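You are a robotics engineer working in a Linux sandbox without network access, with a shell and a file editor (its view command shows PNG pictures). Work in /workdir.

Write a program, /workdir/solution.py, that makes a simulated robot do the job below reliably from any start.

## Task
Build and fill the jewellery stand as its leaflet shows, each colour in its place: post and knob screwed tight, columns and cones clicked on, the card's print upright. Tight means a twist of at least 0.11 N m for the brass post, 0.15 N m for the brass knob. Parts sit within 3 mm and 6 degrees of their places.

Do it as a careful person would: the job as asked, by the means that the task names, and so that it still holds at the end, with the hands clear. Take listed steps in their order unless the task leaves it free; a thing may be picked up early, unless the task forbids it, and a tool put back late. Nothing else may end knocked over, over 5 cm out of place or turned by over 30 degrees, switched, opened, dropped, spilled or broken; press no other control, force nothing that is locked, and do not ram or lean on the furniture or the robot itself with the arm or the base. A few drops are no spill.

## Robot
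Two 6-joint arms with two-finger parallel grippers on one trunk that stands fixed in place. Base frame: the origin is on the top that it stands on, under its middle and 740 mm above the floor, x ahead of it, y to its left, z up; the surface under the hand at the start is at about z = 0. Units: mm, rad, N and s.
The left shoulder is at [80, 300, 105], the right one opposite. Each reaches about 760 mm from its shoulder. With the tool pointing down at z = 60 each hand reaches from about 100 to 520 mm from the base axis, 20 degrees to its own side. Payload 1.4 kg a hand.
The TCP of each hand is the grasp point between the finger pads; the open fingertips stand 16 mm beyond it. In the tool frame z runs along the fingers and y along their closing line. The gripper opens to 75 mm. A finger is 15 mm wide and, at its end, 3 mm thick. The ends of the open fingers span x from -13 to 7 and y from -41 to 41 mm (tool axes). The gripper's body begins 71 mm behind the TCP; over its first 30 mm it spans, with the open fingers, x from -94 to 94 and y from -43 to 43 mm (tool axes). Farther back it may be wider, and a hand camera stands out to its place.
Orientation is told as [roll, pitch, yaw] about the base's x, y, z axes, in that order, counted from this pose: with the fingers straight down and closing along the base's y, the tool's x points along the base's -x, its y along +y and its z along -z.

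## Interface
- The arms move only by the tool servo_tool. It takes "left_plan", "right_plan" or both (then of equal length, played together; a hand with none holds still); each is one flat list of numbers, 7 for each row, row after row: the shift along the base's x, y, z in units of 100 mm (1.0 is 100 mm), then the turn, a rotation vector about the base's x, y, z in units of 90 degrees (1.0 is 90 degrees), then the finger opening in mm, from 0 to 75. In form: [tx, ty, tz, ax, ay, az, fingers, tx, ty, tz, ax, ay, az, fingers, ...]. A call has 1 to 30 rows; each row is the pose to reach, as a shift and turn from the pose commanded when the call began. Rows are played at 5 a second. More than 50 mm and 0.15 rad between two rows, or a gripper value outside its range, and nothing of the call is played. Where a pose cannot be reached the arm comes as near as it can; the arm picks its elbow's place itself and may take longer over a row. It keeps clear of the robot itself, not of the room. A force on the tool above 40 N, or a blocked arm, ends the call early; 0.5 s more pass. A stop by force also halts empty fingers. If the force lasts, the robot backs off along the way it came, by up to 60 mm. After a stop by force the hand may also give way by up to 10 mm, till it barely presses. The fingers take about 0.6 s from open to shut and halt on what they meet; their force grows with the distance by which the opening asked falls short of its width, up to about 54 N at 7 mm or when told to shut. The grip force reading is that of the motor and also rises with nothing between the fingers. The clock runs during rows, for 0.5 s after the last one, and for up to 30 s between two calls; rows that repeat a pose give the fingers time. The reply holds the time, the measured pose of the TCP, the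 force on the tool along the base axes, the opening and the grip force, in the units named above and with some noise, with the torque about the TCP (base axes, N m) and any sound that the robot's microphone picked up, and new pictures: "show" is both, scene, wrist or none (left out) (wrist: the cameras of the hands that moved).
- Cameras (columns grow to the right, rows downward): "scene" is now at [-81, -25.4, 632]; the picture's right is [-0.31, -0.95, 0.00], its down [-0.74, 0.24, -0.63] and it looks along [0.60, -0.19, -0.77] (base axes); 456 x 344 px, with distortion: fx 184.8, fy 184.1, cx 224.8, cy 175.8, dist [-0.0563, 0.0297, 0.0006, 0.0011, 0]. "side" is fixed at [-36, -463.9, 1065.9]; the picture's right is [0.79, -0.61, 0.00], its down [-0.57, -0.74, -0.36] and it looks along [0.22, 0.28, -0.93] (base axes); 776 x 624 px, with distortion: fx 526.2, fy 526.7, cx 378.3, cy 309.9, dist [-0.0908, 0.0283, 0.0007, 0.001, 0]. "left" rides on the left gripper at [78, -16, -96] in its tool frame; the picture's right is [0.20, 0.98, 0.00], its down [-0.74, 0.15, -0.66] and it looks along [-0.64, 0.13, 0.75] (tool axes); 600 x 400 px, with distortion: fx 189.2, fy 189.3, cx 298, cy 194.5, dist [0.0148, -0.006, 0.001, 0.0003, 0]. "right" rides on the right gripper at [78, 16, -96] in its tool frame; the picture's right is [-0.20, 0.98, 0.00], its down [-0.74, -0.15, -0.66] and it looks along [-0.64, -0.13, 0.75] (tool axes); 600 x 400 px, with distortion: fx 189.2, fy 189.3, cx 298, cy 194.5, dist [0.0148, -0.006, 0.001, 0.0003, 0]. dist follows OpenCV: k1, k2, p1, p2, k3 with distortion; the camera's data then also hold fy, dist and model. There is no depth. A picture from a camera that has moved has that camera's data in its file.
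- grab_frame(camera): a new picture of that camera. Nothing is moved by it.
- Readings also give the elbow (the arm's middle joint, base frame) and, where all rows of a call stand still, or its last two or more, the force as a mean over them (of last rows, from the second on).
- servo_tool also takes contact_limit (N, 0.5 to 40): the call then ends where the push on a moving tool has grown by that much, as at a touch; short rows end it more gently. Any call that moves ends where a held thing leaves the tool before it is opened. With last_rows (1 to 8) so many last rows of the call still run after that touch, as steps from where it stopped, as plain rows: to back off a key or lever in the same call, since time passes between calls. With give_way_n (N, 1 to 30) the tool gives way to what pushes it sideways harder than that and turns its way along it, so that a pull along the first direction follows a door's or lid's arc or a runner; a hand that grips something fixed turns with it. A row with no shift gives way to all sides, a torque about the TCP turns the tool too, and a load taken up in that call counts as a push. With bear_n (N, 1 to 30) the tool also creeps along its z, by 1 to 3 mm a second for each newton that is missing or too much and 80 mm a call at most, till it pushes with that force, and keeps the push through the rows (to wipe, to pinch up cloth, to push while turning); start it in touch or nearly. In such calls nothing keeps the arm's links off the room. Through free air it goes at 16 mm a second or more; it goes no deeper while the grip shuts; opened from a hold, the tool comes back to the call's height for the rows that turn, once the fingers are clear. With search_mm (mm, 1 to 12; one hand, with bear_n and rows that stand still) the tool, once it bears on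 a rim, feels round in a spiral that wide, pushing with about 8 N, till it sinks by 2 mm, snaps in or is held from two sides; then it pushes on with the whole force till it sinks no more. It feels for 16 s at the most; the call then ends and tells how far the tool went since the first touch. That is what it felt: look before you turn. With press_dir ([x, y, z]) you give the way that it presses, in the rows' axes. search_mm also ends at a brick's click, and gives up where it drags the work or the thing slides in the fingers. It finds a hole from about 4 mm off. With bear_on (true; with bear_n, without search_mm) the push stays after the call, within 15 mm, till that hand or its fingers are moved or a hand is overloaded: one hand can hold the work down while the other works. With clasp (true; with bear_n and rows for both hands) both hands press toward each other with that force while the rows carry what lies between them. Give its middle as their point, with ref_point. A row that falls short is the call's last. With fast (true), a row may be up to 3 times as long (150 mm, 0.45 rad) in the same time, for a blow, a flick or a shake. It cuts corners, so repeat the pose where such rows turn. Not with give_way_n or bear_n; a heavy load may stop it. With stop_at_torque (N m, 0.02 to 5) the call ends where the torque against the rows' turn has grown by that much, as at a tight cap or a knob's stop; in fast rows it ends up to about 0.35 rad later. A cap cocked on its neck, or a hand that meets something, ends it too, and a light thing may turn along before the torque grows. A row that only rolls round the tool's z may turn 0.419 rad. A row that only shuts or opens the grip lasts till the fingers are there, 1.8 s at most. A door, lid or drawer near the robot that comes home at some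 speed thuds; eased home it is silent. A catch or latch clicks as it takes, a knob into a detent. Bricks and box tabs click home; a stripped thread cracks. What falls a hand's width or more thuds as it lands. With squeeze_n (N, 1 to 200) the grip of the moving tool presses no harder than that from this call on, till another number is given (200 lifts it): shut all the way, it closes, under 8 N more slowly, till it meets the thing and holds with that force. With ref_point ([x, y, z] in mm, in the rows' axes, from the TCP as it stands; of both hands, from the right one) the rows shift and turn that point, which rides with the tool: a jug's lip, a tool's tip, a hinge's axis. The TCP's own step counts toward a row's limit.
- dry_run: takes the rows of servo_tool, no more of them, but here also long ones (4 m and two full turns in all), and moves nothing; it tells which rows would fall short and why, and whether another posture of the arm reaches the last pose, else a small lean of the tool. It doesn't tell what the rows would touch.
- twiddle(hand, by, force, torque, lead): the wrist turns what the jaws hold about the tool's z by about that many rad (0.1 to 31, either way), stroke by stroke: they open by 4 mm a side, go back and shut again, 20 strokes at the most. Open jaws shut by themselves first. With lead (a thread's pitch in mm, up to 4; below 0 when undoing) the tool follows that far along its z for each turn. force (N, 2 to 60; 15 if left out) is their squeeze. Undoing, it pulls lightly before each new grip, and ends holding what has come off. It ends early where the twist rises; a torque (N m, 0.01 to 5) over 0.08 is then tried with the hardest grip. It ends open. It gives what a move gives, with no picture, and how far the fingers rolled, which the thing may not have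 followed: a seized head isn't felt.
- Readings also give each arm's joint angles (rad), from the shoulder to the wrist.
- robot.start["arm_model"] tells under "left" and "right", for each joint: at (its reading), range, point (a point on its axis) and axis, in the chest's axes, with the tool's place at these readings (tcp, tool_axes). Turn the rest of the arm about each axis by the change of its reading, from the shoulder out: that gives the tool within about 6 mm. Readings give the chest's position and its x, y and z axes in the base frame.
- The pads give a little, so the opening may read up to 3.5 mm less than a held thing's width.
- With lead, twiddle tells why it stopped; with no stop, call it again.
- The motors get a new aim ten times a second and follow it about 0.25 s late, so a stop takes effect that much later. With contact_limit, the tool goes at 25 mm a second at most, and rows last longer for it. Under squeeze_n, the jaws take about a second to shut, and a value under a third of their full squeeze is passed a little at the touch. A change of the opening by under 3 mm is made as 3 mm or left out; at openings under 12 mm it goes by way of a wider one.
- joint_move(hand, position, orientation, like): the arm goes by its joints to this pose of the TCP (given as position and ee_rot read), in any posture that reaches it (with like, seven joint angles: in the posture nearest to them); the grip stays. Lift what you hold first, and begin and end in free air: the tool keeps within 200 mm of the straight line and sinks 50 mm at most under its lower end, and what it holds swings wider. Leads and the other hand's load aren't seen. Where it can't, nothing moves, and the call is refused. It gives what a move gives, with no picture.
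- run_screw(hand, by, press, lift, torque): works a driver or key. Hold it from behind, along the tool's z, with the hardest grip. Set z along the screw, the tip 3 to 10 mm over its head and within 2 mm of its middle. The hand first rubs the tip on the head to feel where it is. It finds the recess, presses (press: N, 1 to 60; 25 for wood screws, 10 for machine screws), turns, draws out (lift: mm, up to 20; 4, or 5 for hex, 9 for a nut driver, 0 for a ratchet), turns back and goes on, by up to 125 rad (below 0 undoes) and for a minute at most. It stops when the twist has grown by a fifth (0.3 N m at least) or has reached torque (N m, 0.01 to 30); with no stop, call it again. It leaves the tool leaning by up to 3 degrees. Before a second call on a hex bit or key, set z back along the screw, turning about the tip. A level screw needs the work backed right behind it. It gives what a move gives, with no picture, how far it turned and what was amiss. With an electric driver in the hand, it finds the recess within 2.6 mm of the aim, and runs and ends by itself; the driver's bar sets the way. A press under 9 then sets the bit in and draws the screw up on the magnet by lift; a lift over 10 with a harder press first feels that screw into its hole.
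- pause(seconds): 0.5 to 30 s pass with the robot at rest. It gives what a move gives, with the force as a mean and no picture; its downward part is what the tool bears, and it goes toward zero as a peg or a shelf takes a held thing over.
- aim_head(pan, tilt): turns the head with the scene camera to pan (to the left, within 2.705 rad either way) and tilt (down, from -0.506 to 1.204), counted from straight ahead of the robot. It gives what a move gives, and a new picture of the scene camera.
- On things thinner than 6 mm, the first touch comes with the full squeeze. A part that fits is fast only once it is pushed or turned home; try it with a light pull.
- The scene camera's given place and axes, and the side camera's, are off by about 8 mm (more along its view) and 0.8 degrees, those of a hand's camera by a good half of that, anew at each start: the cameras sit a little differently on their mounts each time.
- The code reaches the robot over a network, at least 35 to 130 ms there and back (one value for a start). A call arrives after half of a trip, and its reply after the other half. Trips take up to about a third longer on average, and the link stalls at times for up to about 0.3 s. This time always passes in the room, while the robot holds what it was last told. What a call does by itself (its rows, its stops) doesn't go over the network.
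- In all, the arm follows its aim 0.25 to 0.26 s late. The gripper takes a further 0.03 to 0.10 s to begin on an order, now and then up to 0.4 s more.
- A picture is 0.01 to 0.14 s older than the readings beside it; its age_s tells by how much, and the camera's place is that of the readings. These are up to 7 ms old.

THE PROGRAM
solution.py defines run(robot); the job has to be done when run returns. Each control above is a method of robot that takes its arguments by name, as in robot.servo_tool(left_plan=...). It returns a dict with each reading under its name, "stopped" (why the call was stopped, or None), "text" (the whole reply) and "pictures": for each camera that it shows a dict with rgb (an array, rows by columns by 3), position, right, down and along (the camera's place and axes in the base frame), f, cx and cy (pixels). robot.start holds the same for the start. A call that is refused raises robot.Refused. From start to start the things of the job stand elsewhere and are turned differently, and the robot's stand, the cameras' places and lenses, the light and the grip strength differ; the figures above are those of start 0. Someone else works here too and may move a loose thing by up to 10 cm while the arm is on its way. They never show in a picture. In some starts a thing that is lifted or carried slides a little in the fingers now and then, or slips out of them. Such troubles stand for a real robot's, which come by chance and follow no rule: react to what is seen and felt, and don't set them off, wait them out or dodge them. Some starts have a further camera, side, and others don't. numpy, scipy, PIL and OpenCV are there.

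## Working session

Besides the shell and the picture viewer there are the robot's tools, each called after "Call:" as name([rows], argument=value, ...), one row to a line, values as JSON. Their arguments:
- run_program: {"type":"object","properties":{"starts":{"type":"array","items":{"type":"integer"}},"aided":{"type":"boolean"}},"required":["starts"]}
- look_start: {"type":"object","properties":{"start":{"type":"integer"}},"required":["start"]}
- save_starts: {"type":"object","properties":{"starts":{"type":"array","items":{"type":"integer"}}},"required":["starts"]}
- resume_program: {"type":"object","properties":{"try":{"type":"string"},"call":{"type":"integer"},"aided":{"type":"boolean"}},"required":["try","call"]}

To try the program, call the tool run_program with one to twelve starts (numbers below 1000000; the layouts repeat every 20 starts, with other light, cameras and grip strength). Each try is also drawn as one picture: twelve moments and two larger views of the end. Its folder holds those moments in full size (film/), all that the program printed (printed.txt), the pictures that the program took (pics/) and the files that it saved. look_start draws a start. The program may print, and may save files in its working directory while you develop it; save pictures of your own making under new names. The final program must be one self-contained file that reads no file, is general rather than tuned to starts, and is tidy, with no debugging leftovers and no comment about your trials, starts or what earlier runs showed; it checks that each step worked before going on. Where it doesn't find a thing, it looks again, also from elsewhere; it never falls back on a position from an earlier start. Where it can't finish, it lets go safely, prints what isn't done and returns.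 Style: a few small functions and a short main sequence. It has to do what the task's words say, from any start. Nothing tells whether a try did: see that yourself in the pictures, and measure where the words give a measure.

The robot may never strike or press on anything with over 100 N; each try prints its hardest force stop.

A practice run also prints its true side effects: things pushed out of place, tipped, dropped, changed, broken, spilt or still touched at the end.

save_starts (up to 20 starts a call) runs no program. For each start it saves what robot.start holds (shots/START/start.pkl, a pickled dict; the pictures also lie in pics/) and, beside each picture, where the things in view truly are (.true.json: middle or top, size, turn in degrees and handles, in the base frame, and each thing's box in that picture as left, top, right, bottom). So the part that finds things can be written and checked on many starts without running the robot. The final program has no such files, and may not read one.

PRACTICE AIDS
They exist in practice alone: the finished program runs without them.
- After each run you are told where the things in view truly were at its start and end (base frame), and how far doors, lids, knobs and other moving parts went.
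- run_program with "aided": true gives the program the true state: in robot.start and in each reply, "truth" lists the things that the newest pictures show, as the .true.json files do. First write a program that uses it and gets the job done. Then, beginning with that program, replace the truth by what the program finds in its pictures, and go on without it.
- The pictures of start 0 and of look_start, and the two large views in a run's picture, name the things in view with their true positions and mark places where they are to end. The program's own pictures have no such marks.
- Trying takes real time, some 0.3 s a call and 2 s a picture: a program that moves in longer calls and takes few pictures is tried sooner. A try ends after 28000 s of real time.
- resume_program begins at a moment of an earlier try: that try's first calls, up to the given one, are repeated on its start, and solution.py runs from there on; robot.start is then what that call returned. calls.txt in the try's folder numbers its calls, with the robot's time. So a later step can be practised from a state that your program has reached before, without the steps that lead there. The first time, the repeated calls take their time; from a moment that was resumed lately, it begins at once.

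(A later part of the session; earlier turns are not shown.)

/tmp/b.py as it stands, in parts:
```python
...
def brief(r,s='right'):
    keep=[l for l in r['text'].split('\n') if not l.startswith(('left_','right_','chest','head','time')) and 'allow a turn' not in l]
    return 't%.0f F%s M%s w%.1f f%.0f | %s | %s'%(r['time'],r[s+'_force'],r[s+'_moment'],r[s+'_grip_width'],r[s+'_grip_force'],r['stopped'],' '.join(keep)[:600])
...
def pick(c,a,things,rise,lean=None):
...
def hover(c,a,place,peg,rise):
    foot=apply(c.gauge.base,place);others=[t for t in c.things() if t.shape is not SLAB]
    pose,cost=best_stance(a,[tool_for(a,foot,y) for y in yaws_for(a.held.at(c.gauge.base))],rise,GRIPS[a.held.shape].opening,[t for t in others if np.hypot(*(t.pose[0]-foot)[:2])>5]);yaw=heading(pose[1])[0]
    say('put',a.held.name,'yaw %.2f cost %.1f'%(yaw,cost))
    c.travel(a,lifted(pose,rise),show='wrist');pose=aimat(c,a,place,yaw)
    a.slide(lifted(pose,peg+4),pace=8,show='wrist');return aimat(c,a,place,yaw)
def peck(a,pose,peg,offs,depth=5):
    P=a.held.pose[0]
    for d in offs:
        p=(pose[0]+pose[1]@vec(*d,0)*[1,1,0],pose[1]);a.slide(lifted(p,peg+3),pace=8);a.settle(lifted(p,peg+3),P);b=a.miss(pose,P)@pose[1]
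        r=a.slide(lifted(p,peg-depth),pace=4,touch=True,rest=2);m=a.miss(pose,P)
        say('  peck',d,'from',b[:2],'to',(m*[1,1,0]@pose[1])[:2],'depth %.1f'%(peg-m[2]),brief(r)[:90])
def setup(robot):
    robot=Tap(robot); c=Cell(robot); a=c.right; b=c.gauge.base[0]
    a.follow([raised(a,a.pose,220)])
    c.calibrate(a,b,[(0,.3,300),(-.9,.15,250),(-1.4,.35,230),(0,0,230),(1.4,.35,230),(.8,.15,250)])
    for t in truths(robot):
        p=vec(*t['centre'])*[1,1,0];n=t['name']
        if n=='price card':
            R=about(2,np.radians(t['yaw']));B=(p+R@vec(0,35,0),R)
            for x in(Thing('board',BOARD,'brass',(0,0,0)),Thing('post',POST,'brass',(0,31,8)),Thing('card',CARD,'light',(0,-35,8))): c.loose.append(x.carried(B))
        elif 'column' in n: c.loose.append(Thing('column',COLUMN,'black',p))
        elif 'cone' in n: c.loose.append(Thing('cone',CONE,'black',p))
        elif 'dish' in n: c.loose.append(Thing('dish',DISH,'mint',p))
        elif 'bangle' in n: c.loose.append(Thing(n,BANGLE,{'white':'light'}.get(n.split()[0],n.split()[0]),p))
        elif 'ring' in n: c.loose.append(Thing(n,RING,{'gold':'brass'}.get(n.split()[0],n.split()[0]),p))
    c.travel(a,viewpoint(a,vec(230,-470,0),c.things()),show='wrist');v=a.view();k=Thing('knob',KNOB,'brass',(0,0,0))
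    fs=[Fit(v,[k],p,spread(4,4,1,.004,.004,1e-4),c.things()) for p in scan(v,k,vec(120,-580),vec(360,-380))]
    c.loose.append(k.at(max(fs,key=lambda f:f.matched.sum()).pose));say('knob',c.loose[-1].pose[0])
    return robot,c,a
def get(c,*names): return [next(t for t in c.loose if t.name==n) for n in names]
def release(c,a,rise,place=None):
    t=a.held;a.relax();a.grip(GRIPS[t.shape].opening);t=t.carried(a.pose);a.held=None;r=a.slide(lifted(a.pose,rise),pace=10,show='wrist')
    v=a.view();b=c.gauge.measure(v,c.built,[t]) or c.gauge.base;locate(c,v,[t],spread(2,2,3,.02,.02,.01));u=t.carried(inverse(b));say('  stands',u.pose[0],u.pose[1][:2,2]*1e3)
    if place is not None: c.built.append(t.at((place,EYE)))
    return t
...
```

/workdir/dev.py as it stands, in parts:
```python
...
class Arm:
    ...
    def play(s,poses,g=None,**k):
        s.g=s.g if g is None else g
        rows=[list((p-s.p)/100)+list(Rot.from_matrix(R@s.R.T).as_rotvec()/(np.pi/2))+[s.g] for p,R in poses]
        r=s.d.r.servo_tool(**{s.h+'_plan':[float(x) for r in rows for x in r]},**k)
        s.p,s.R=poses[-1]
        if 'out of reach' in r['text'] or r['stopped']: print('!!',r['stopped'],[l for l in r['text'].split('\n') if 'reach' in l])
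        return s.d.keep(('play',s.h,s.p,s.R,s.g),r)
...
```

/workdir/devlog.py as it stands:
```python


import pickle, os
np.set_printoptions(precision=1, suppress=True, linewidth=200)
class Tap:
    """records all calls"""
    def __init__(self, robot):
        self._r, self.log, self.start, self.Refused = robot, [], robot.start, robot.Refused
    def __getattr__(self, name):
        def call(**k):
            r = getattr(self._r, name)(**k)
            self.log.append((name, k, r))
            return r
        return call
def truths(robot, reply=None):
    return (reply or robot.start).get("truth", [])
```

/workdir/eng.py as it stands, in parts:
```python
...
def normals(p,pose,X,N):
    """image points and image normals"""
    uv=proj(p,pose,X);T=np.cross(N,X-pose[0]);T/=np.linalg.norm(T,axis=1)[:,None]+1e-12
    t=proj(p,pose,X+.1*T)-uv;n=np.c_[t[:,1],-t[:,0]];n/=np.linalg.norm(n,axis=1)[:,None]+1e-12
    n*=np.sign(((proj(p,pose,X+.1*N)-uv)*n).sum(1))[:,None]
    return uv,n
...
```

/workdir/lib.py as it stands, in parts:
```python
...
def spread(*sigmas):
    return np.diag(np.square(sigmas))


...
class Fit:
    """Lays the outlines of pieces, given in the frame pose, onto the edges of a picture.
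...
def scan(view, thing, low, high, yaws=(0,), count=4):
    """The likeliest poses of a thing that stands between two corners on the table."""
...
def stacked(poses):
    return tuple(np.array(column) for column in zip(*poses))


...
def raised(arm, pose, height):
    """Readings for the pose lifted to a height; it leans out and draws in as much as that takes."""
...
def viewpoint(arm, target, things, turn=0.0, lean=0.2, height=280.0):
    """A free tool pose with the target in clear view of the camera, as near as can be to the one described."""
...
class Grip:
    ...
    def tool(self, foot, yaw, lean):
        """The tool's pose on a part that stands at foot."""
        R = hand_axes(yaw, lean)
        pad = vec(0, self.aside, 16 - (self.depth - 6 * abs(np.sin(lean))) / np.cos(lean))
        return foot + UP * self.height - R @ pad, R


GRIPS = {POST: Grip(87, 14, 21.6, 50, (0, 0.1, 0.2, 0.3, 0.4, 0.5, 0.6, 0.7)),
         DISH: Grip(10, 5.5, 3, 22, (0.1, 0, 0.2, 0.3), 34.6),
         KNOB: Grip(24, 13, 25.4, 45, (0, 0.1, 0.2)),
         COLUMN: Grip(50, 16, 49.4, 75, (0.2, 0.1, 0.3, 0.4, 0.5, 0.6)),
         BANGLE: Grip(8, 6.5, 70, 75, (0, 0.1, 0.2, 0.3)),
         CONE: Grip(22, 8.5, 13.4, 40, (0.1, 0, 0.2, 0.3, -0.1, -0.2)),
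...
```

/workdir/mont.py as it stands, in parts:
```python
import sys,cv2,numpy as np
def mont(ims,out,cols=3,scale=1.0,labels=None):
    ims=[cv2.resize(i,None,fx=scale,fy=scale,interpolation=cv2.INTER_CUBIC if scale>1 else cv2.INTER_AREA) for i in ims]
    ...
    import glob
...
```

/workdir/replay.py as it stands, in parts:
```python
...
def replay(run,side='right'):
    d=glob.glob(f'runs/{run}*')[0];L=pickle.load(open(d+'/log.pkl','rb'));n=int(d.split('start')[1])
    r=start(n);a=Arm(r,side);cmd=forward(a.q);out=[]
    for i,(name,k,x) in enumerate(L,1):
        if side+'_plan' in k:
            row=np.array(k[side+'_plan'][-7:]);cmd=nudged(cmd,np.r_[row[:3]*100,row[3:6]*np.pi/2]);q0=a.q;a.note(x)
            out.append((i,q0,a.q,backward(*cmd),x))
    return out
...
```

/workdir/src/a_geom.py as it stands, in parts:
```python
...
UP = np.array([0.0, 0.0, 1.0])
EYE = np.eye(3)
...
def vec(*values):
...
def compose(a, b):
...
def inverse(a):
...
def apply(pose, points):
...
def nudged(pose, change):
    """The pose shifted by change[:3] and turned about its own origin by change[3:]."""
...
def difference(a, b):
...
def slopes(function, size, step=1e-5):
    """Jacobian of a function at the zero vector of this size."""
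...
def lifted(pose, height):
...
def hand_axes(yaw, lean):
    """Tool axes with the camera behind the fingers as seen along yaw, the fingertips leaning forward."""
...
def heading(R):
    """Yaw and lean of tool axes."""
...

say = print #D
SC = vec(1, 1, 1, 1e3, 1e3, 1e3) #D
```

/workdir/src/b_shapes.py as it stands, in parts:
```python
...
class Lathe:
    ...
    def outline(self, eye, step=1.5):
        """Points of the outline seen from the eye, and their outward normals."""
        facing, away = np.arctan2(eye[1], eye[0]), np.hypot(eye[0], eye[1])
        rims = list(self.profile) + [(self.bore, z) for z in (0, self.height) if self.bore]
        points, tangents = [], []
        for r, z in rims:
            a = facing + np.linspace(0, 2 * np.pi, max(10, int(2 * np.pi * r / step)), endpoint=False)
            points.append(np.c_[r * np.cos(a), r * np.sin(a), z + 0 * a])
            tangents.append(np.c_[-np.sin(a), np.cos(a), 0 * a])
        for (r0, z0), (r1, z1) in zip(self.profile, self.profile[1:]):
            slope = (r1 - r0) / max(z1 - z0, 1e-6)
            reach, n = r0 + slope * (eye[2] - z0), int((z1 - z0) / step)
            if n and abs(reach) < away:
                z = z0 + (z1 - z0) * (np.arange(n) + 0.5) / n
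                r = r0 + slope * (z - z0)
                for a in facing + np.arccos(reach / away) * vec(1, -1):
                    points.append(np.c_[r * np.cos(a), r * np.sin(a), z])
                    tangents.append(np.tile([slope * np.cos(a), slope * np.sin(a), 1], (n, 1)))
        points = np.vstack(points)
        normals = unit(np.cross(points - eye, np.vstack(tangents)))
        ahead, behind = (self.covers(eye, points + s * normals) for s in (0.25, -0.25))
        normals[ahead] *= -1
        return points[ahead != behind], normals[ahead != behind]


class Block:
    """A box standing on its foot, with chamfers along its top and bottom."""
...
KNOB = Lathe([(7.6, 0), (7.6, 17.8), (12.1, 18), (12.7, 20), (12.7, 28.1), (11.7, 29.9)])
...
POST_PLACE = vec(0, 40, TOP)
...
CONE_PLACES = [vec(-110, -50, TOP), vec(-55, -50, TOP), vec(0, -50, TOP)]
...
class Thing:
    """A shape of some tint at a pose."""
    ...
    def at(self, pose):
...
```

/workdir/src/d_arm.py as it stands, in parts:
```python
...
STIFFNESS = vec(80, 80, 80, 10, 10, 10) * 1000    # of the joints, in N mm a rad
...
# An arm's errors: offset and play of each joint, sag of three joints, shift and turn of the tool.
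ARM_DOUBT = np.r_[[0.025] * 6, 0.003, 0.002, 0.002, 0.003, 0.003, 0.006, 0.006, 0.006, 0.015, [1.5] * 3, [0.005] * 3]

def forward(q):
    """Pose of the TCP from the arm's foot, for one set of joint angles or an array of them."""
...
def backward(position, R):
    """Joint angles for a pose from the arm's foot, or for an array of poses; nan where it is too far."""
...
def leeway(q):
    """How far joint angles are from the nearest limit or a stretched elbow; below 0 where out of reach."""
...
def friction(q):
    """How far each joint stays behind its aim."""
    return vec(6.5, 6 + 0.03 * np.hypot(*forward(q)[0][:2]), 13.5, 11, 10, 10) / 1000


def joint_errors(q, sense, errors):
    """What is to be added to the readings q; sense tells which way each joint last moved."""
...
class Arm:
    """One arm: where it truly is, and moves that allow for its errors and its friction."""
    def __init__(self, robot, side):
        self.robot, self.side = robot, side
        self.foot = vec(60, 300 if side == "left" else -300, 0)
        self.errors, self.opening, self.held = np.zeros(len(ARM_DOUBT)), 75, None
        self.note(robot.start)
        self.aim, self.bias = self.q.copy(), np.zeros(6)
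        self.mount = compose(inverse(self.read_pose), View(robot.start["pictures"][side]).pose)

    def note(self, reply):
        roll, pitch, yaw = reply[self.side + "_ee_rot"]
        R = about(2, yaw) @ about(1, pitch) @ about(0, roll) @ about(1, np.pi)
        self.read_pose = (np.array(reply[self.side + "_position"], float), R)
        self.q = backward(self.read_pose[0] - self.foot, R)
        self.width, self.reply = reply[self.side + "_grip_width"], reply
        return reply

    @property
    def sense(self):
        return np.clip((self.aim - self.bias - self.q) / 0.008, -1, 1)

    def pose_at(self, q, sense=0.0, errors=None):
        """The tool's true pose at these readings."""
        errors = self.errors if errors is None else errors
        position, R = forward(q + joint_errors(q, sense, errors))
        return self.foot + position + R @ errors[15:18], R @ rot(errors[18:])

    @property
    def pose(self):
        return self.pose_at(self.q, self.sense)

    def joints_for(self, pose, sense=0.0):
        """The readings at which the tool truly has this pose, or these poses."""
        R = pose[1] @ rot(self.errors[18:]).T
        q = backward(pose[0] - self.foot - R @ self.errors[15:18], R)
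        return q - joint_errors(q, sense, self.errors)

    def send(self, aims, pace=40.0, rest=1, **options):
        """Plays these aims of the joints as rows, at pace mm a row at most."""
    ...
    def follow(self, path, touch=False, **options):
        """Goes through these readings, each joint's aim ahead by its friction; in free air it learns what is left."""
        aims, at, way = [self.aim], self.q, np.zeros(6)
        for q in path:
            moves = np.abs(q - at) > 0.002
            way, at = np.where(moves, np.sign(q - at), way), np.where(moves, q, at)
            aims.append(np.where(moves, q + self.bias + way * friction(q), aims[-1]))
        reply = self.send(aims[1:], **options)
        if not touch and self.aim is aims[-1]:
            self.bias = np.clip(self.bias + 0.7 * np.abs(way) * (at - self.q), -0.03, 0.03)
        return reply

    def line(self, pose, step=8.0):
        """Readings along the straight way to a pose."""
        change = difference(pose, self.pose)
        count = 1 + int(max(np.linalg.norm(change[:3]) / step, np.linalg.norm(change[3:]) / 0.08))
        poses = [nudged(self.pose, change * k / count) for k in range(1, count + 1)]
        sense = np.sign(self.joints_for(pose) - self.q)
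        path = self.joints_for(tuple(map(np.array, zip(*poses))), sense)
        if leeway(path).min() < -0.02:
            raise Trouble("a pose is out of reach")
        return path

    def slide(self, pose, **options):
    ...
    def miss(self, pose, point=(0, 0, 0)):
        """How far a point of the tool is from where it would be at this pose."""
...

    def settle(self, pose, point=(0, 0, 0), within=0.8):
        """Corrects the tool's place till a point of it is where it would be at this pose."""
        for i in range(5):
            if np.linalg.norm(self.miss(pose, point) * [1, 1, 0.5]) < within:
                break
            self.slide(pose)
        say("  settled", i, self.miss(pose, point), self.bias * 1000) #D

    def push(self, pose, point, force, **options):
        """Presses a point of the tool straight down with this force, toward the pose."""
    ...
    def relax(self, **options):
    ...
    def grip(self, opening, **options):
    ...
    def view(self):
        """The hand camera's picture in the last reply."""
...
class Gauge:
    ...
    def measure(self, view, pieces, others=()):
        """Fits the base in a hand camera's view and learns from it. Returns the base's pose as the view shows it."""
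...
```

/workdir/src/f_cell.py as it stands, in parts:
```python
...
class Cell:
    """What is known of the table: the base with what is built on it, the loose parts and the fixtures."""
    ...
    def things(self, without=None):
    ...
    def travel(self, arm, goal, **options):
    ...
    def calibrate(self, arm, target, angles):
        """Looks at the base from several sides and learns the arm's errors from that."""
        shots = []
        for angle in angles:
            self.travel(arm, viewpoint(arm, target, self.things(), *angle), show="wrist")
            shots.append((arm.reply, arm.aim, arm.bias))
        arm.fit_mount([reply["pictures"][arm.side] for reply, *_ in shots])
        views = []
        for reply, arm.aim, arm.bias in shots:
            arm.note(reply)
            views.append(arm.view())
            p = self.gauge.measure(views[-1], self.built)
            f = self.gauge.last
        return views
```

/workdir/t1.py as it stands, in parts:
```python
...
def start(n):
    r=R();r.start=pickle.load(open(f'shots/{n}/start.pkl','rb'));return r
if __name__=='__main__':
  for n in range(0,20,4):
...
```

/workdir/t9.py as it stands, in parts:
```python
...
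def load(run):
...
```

View /workdir/v/m.png

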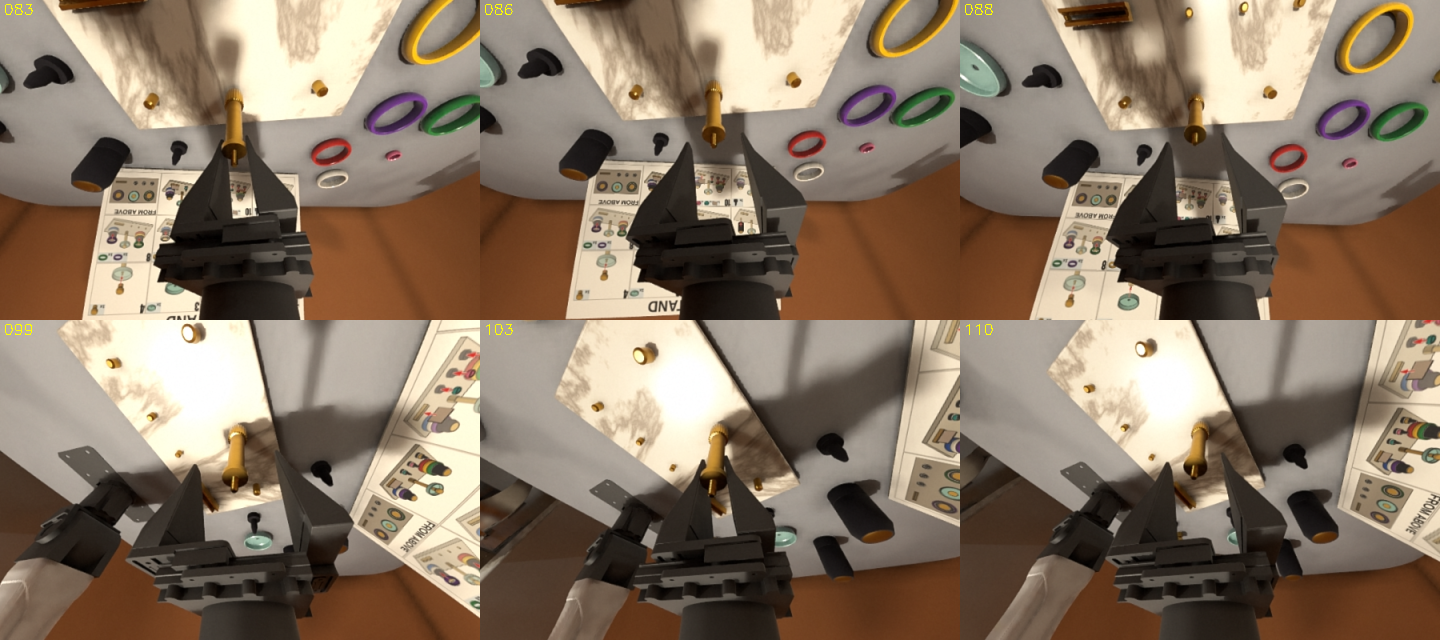

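```bash
cd /workdir && cat > an3.py <<'EOF'
from t1 import *
import glob,sys
def replay(d,side='right'):
    L=pickle.load(open(d+'/log.pkl','rb'));n=int(d.split('start')[1])
    r=start(n);a=Arm(r,side);cmd=forward(a.q);out=[];aim=a.q
    for i,(name,k,x) in enumerate(L,1):
        if name=='twiddle': break
        if side+'_plan' in k:
            row=np.array(k[side+'_plan'][-7:]);cmd=nudged(cmd,np.r_[row[:3]*100,row[3:6]*np.pi/2]);q0=a.q;a.note(x);new=backward(*cmd)
            out.append((i,q0,a.q,aim,new,len(k[side+'_plan'])//7,abs(x[side+'_force'][2]),np.hypot(*forward(a.q)[0][:2])));aim=new
    return out
if __name__=='__main__':
  O=[o for n in(0,1,2,3,5) for o in replay(f'runs/010_start{n}')]
  S=[o for o,p in zip(O[1:],O) if o[5]<=2 and o[6]<4.5 and p[6]<4.5 and np.abs(o[4]-o[3]).max()<.06 and o[7]<400]
  print(len(S));im=np.full((2*400,3*500,3),255,np.uint8)
  for j in range(6):
    ox,oy=j%3*500+250,j//3*400+200
    for k in range(-40,41,10): cv2.line(im,(ox+k*6,oy-190),(ox+k*6,oy+190),(220,220,220) if k else (0,0,0));cv2.line(im,(ox-240,oy+k*8//2*2),(ox+240,oy+k*8),(220,220,220) if k else (0,0,0)) if abs(k)<25 else 0
    for o in S:
        u=(o[4]-o[1])[j]*1e3;y=(o[2]-o[1])[j]*1e3;x=(o[3]-o[1])[j]*1e3
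        cv2.circle(im,(int(ox+u*6),int(oy-y*8)),3,(0,0,255) if x>0 else (255,0,0),-1)
  cv2.imwrite('v/m.png',im)
EOF
python3 an3.py
```

```text
164
```

View /workdir/v/m.png

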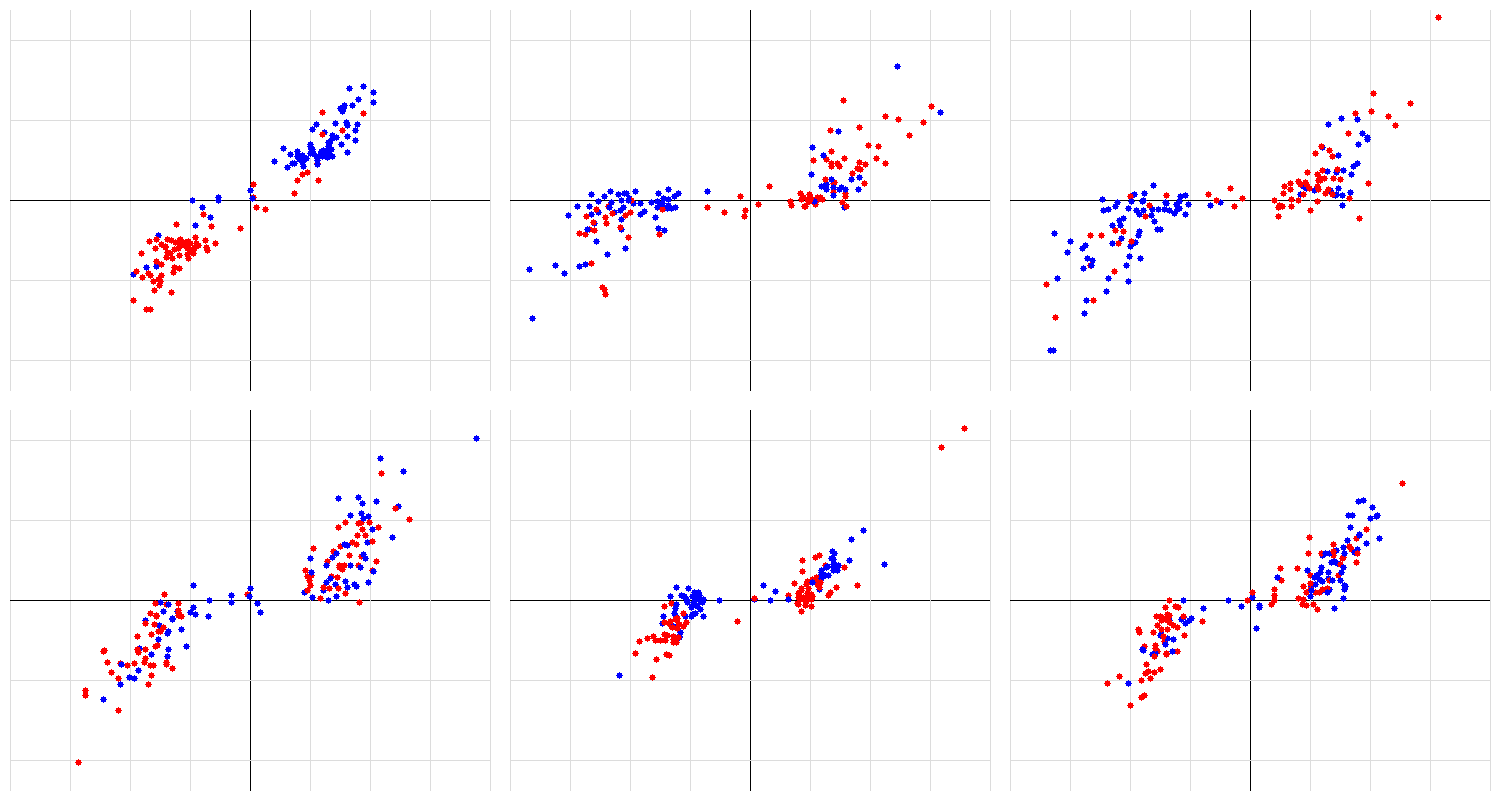

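```bash
cd /workdir && ls runs/010_start3/pics | grep right.png | tail -16 | tr '\n' ' '; python3 - <<'EOF'
import cv2,glob
from mont import mont
f=sorted(glob.glob('runs/010_start3/pics/*right.png'))[-14:]
ims=[cv2.imread(x)[20:260,150:450] for x in f]
mont([ims[k] for k in(3,5,6,7,10,11,12,13)],'v/m.png',4,1.4)
EOF
```

```text
100_right.png 102_right.png 106_right.png 107_right.png 109_right.png 110_right.png 112_right.png 116_right.png 117_right.png 119_right.png 127_right.png 128_right.png 129_right.png 130_right.png 134_right.png 137_right.png 
```

View /workdir/v/m.png

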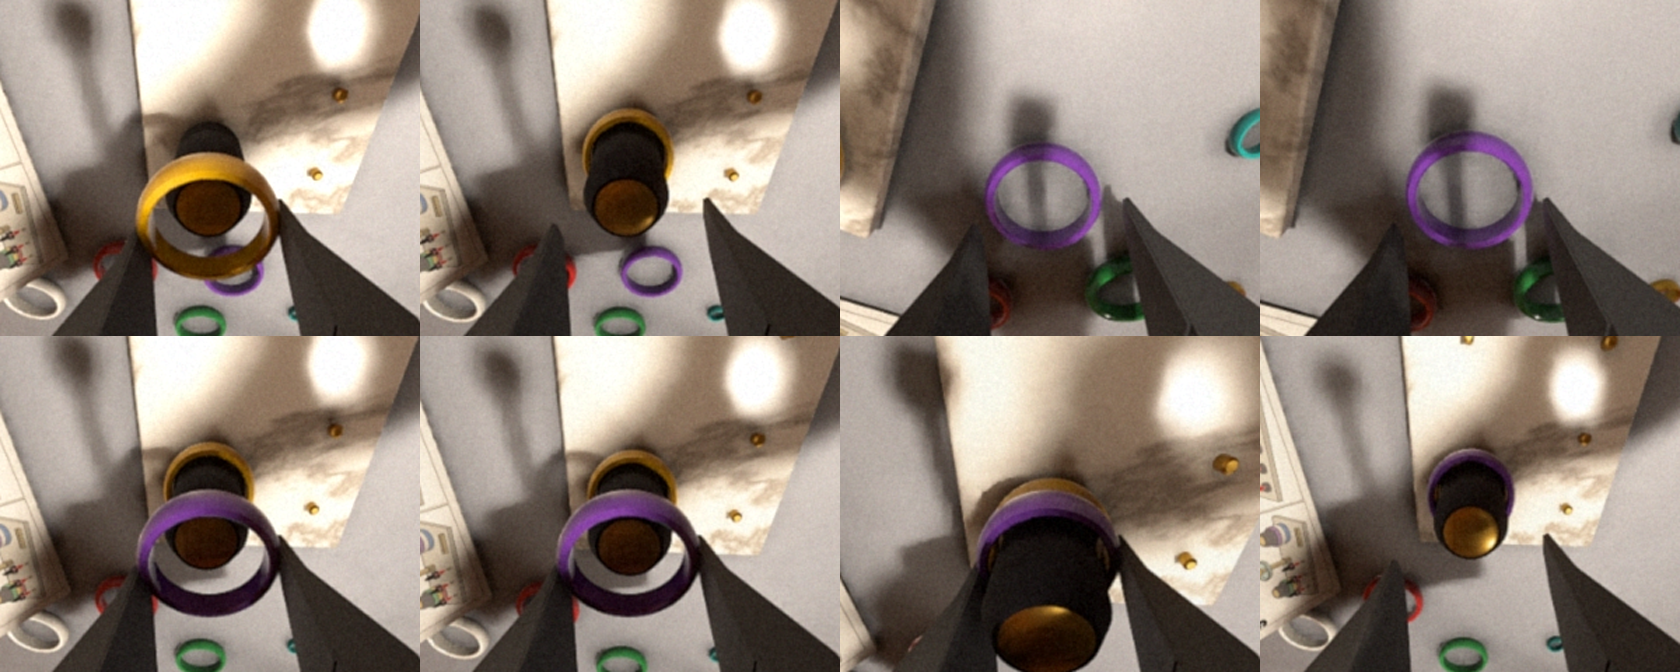

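```bash
cd /workdir
python3 - <<'EOF'
s=open('src/b_shapes.py').read()
s=s.replace('''        normals[ahead] *= -1
        return points[ahead != behind], normals[ahead != behind]
''','''        normals[ahead] *= -1
        mirroring = (self.bore > 0) & (np.hypot(*points.T[:2]) > self.bore + 1) & (normals[:, 2] < -0.3)
        keep = (ahead != behind) & ~mirroring
        return points[keep], normals[keep]
''')
s=s.replace('''        """Points of the outline seen from the eye, and their outward normals."""''','''        """Points of the outline seen from the eye, and their outward normals; but for a hoop's glossy underside."""''')
open('src/b_shapes.py','w').write(s)
s=open('src/d_arm.py').read()
s=s.replace("ARM_DOUBT = np.r_[[0.025] * 6, 0.003, 0.002, 0.002, 0.003, 0.003, 0.006,","ARM_ERRORS = np.r_[[0] * 6, -0.0027, 0, 0, -0.001, -0.0015, -0.003, [0] * 9]\nARM_DOUBT = np.r_[[0.025] * 6, 0.001, 0.0015, 0.0015, 0.002, 0.002, 0.004,")
s=s.replace("np.zeros(len(ARM_DOUBT)), 75, None","ARM_ERRORS, 75, None")
s=s.replace('''    def joints_for(self, pose, sense=0.0):
        """The readings at which the tool truly has this pose, or these poses."""''','''    @property
    def angles(self):
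        """The readings without the joints' play."""
        return self.q + self.errors[6:12] * self.sense

    def joints_for(self, pose):
        """The angles at which the tool truly has this pose, or these poses."""''')
s=s.replace("        return q - joint_errors(q, sense, self.errors)\n\n    def send","        return q - joint_errors(q, 0, self.errors)\n\n    def send")
s=s.replace("aims, at, way = [self.aim], self.q, np.zeros(6)","aims, at, way = [self.aim], self.angles, np.zeros(6)")
s=s.replace("way * friction(q), aims[-1]))","way * (friction(q) - self.errors[6:12]), aims[-1]))")
s=s.replace("0.7 * np.abs(way) * (at - self.q)","0.6 * np.abs(way) * (at - self.angles)")
s=s.replace('''        sense = np.sign(self.joints_for(pose) - self.q)
        path = self.joints_for(tuple(map(np.array, zip(*poses))), sense)''','''        path = self.joints_for(stacked(poses))''')
s=s.replace("vec(6.5, 6 + 0.03 * np.hypot(*forward(q)[0][:2]), 13.5, 11, 10, 10)","vec(6.5, 7 + 0.03 * np.hypot(*forward(q)[0][:2]), 14, 10, 8.5, 8)")
s=s.replace("within=0.8","within=0.9")
open('src/d_arm.py','w').write(s)
s=open('src/a_geom.py').read()
s=s.replace("say = print #D","def say(*a): print(*a, file=open('dbg.txt', 'a')) #D")
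open('src/a_geom.py','w').write(s)
s=open('devlog.py').read()
s=s[:s.index('def say')]
open('devlog.py','w').write(s)
s=open('x4.py').read()
a=s.index('def setup');b=s.index("    for t in truths(robot):")
s=s[:a]+'''def park(c,a):
    yaw=.2 if a is c.left else -1.0
    c.travel(a,(a.foot+vec(260*np.cos(yaw),260*np.sin(yaw),215),hand_axes(yaw,.5)))
def setup(robot,left=True):
    robot=Tap(robot); c=Cell(robot); a=c.right; b=c.gauge.base[0]
    for x in(c.left,a): x.follow([raised(x,x.pose,220)])
    c.loose=[Thing('unknown',Block(900,1300,0,95),None,(550,-200,0))]
    V=c.calibrate(a,b,[(0,.3,300),(-.9,.15,250),(-1.4,.35,230),(0,0,240),(1.4,.35,230),(.8,.15,250)])
    def look(a,*p):
        c.travel(a,viewpoint(a,vec(*p,0),c.things(),0,.15,320),show='wrist');V.append(a.view())
    for p in((480,-480),(300,-620),(190,-420)): look(a,*p)
    if left:
        park(c,a);l=c.left
        V+=c.calibrate(l,b+vec(0,50,0),[(0,.55,300),(-.6,.5,260),(0,.8,230),(.6,.5,260),(.9,.7,240),(-.9,.7,240)])
        for p in((180,40),(330,130),(470,90)): look(l,*p)
        park(c,l)
    for v in V:
        if v.arm is a or left: v.pose=compose(v.arm.pose_at(v.q,v.sense),v.arm.mount)
    pickle.dump(dict(views=[(v.picture,v.pose,v.free.astype(np.uint8),v.arm.side) for v in V],base=c.gauge.base,fixtures=[(t.name,t.pose) for t in c.fixtures],truth=truths(robot)),open('survey.pkl','wb'))
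    say('errors',c.right.errors*np.r_[[1e3]*15,1,1,1,[1e3]*3]);say('errors',c.left.errors*np.r_[[1e3]*15,1,1,1,[1e3]*3]);c.loose=[]
'''+s[b:]
a=s.index("    c.travel(a,viewpoint(a,vec(230,-470,0)");b=s.index("    return robot,c,a")
s=s[:a]+'''    k=Thing('knob',KNOB,'brass',(0,0,0))
    fs=[Fit(v,[k],p,spread(4,4,1,.004,.004,1e-4),c.things()) for v in V[6:9] for p in scan(v,k,vec(80,-620),vec(420,-340))]
    c.loose.append(k.at(max(fs,key=lambda f:f.matched.sum()).pose));say('knob',c.loose[-1].pose[0])
'''+s[b:]
s=s.replace("b=a.miss(pose,P)@pose[1]","b=a.miss(pose,P)*[1,1,0]@pose[1]")
open('x4.py','w').write(s)
s=open('src/f_cell.py').read()
s=s.replace("            f = self.gauge.last\n","            f = self.gauge.last; say('  cal', arm.side, p is not None, f.matched, f.open.sum(), f.change * SC) #D\n")
open('src/f_cell.py','w').write(s)
EOF
cat > x4b.py <<'EOF'
def insert(c,a,place,peg,depth):
    pose=hover(c,a,place,peg,peg+12);P=a.held.pose[0]
    for d in((0,0),(-1.5,0),(1.5,0),(0,1.5),(0,-1.5),(-3,0),(3,0)):
        p=(pose[0]+pose[1]@vec(*d,0)*[1,1,0],pose[1]);a.slide(lifted(p,peg+3),pace=8);a.settle(lifted(p,peg+3),P)
        r=a.slide(lifted(p,peg-depth),pace=4,touch=True,rest=2);m=a.miss(pose,P)
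        say('  peck',d,'to',(m*[1,1,0]@pose[1])[:2],'depth %.1f'%(peg-m[2]),brief(r)[:90])
        if peg-m[2]>1.2: break
    return pose
def height(c,a,t,place):
    v=a.view();b=c.gauge.measure(v,c.built,[t]) or c.gauge.base;u=t.at((apply(b,place),EYE));u.pose[0][2]=t.pose[0][2]
    f=Fit(v,[t.at((np.zeros(3),EYE))],u.pose,spread(.4,.4,2,.003,.003,1e-4),c.things(t));t.pose=f.pose;say('  height',apply(inverse(b),f.pose[0]),f.matched,f.open)
def screw(c,a,t,place,squeeze):
    g=GRIPS[t.shape];radial=np.arctan2(*(t.pose[0]-a.foot)[1::-1]);yaws=radial+np.arange(1.7,-1.71,-.1)
    def arc(h=0): return a.joints_for(lifted(stacked([g.tool(t.pose[0],y,0) for y in yaws]),h))
    say('leeway',leeway(arc())[::4]*100)
    c.travel(a,lifted(g.tool(t.pose[0],yaws[0],0),25),show='wrist');height(c,a,t,place)
    for k in range(12):
        pose=g.tool(t.pose[0],yaws[0],0);a.slide(pose,pace=8);a.settle(pose);a.grip(0,squeeze_n=squeeze);out=[]
        path=arc(-1.5);stop=False
        for part in np.array_split(path[1:],3):
            r=a.follow(part,touch=True,stop_at_torque=.15);out.append((round((a.aim-a.q)[5]*1e3),r['right_moment'][2],r['right_grip_force'],round(a.miss(pose)[2],1)))
            if r['stopped']: stop=True;break
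        say('stroke',k,out,a.miss(pose),brief(r))
        if stop: break
        a.relax();a.grip(g.opening);a.follow(arc()[::-1],show='wrist');height(c,a,t,place)
    a.relax();a.grip(0,squeeze_n=200);q=a.q;y0=heading(a.pose[1])[0]
    for T in(.1,.2,.3,.4,.5,.6,.8,1,1.2,1.5,1.8):
        spin=-slopes(lambda d:difference(forward(a.q+d),forward(a.q)),6)[5]
        r=a.send([a.q+a.bias+T*1e3*spin/STIFFNESS],rest=3);say('  twist',T,'turned %.0f'%((y0-heading(a.pose[1])[0])*1e3),(a.aim-a.q)*1e3,brief(r))
        if T>=LIMIT: break
    a.relax();a.grip(g.opening);a.slide(lifted(a.pose,20),show='wrist');height(c,a,t,place);c.loose.remove(t);c.built.append(t.at((place,EYE)))
def run(robot):
    global LIMIT
    robot,c,a=setup(robot);n=int(os.getcwd().split('start')[1]);LIMIT=2 if n%2 else .4
    try:
      if n<10:
        pick(c,a,get(c,'post','board','card'),35)
        pose=insert(c,a,POST_PLACE,10.4,6);a.push(lifted(pose,4),a.held.pose[0],4)
        t=release(c,a,20);c.loose.append(t);screw(c,a,t,POST_PLACE,15);LIMIT=2
        pick(c,a,get(c,'dish'),30);place=POST_PLACE+UP*89.7
        pose=insert(c,a,place,14,6);a.slide(pose,pace=5,touch=True);say(a.miss(pose));release(c,a,20,place)
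        pick(c,a,get(c,'knob'),30);place=POST_PLACE+UP*92.7
        pose=insert(c,a,place,11,6);a.push(lifted(pose,4),a.held.pose[0],4)
        t=release(c,a,20);c.loose.append(t);screw(c,a,t,place,15)
      else:
        for k in range(2):
            pick(c,a,[get(c,'cone')[0]],35)
            pose=insert(c,a,CONE_PLACES[k],7.9,5);a.slide(pose,pace=4,touch=True)
            for F in(4,8,12,16,20,25,30):
                r=a.push(pose,a.held.pose[0],F);say('  push',F,a.miss(pose,a.held.pose[0]),brief(r))
                if 'heard' in r['text']: break
            release(c,a,40,CONE_PLACES[k])
    except Exception:
        import traceback;say(traceback.format_exc()[-700:])
    finally: pickle.dump(robot.log,open('log.pkl','wb'))
EOF
cat devlog.py x4.py x4b.py > /tmp/b.py; ./build.sh /tmp/b.py
```

```text
Traceback (most recent call last):
  File "<stdin>", line 35, in <module>
ValueError: substring not found
```

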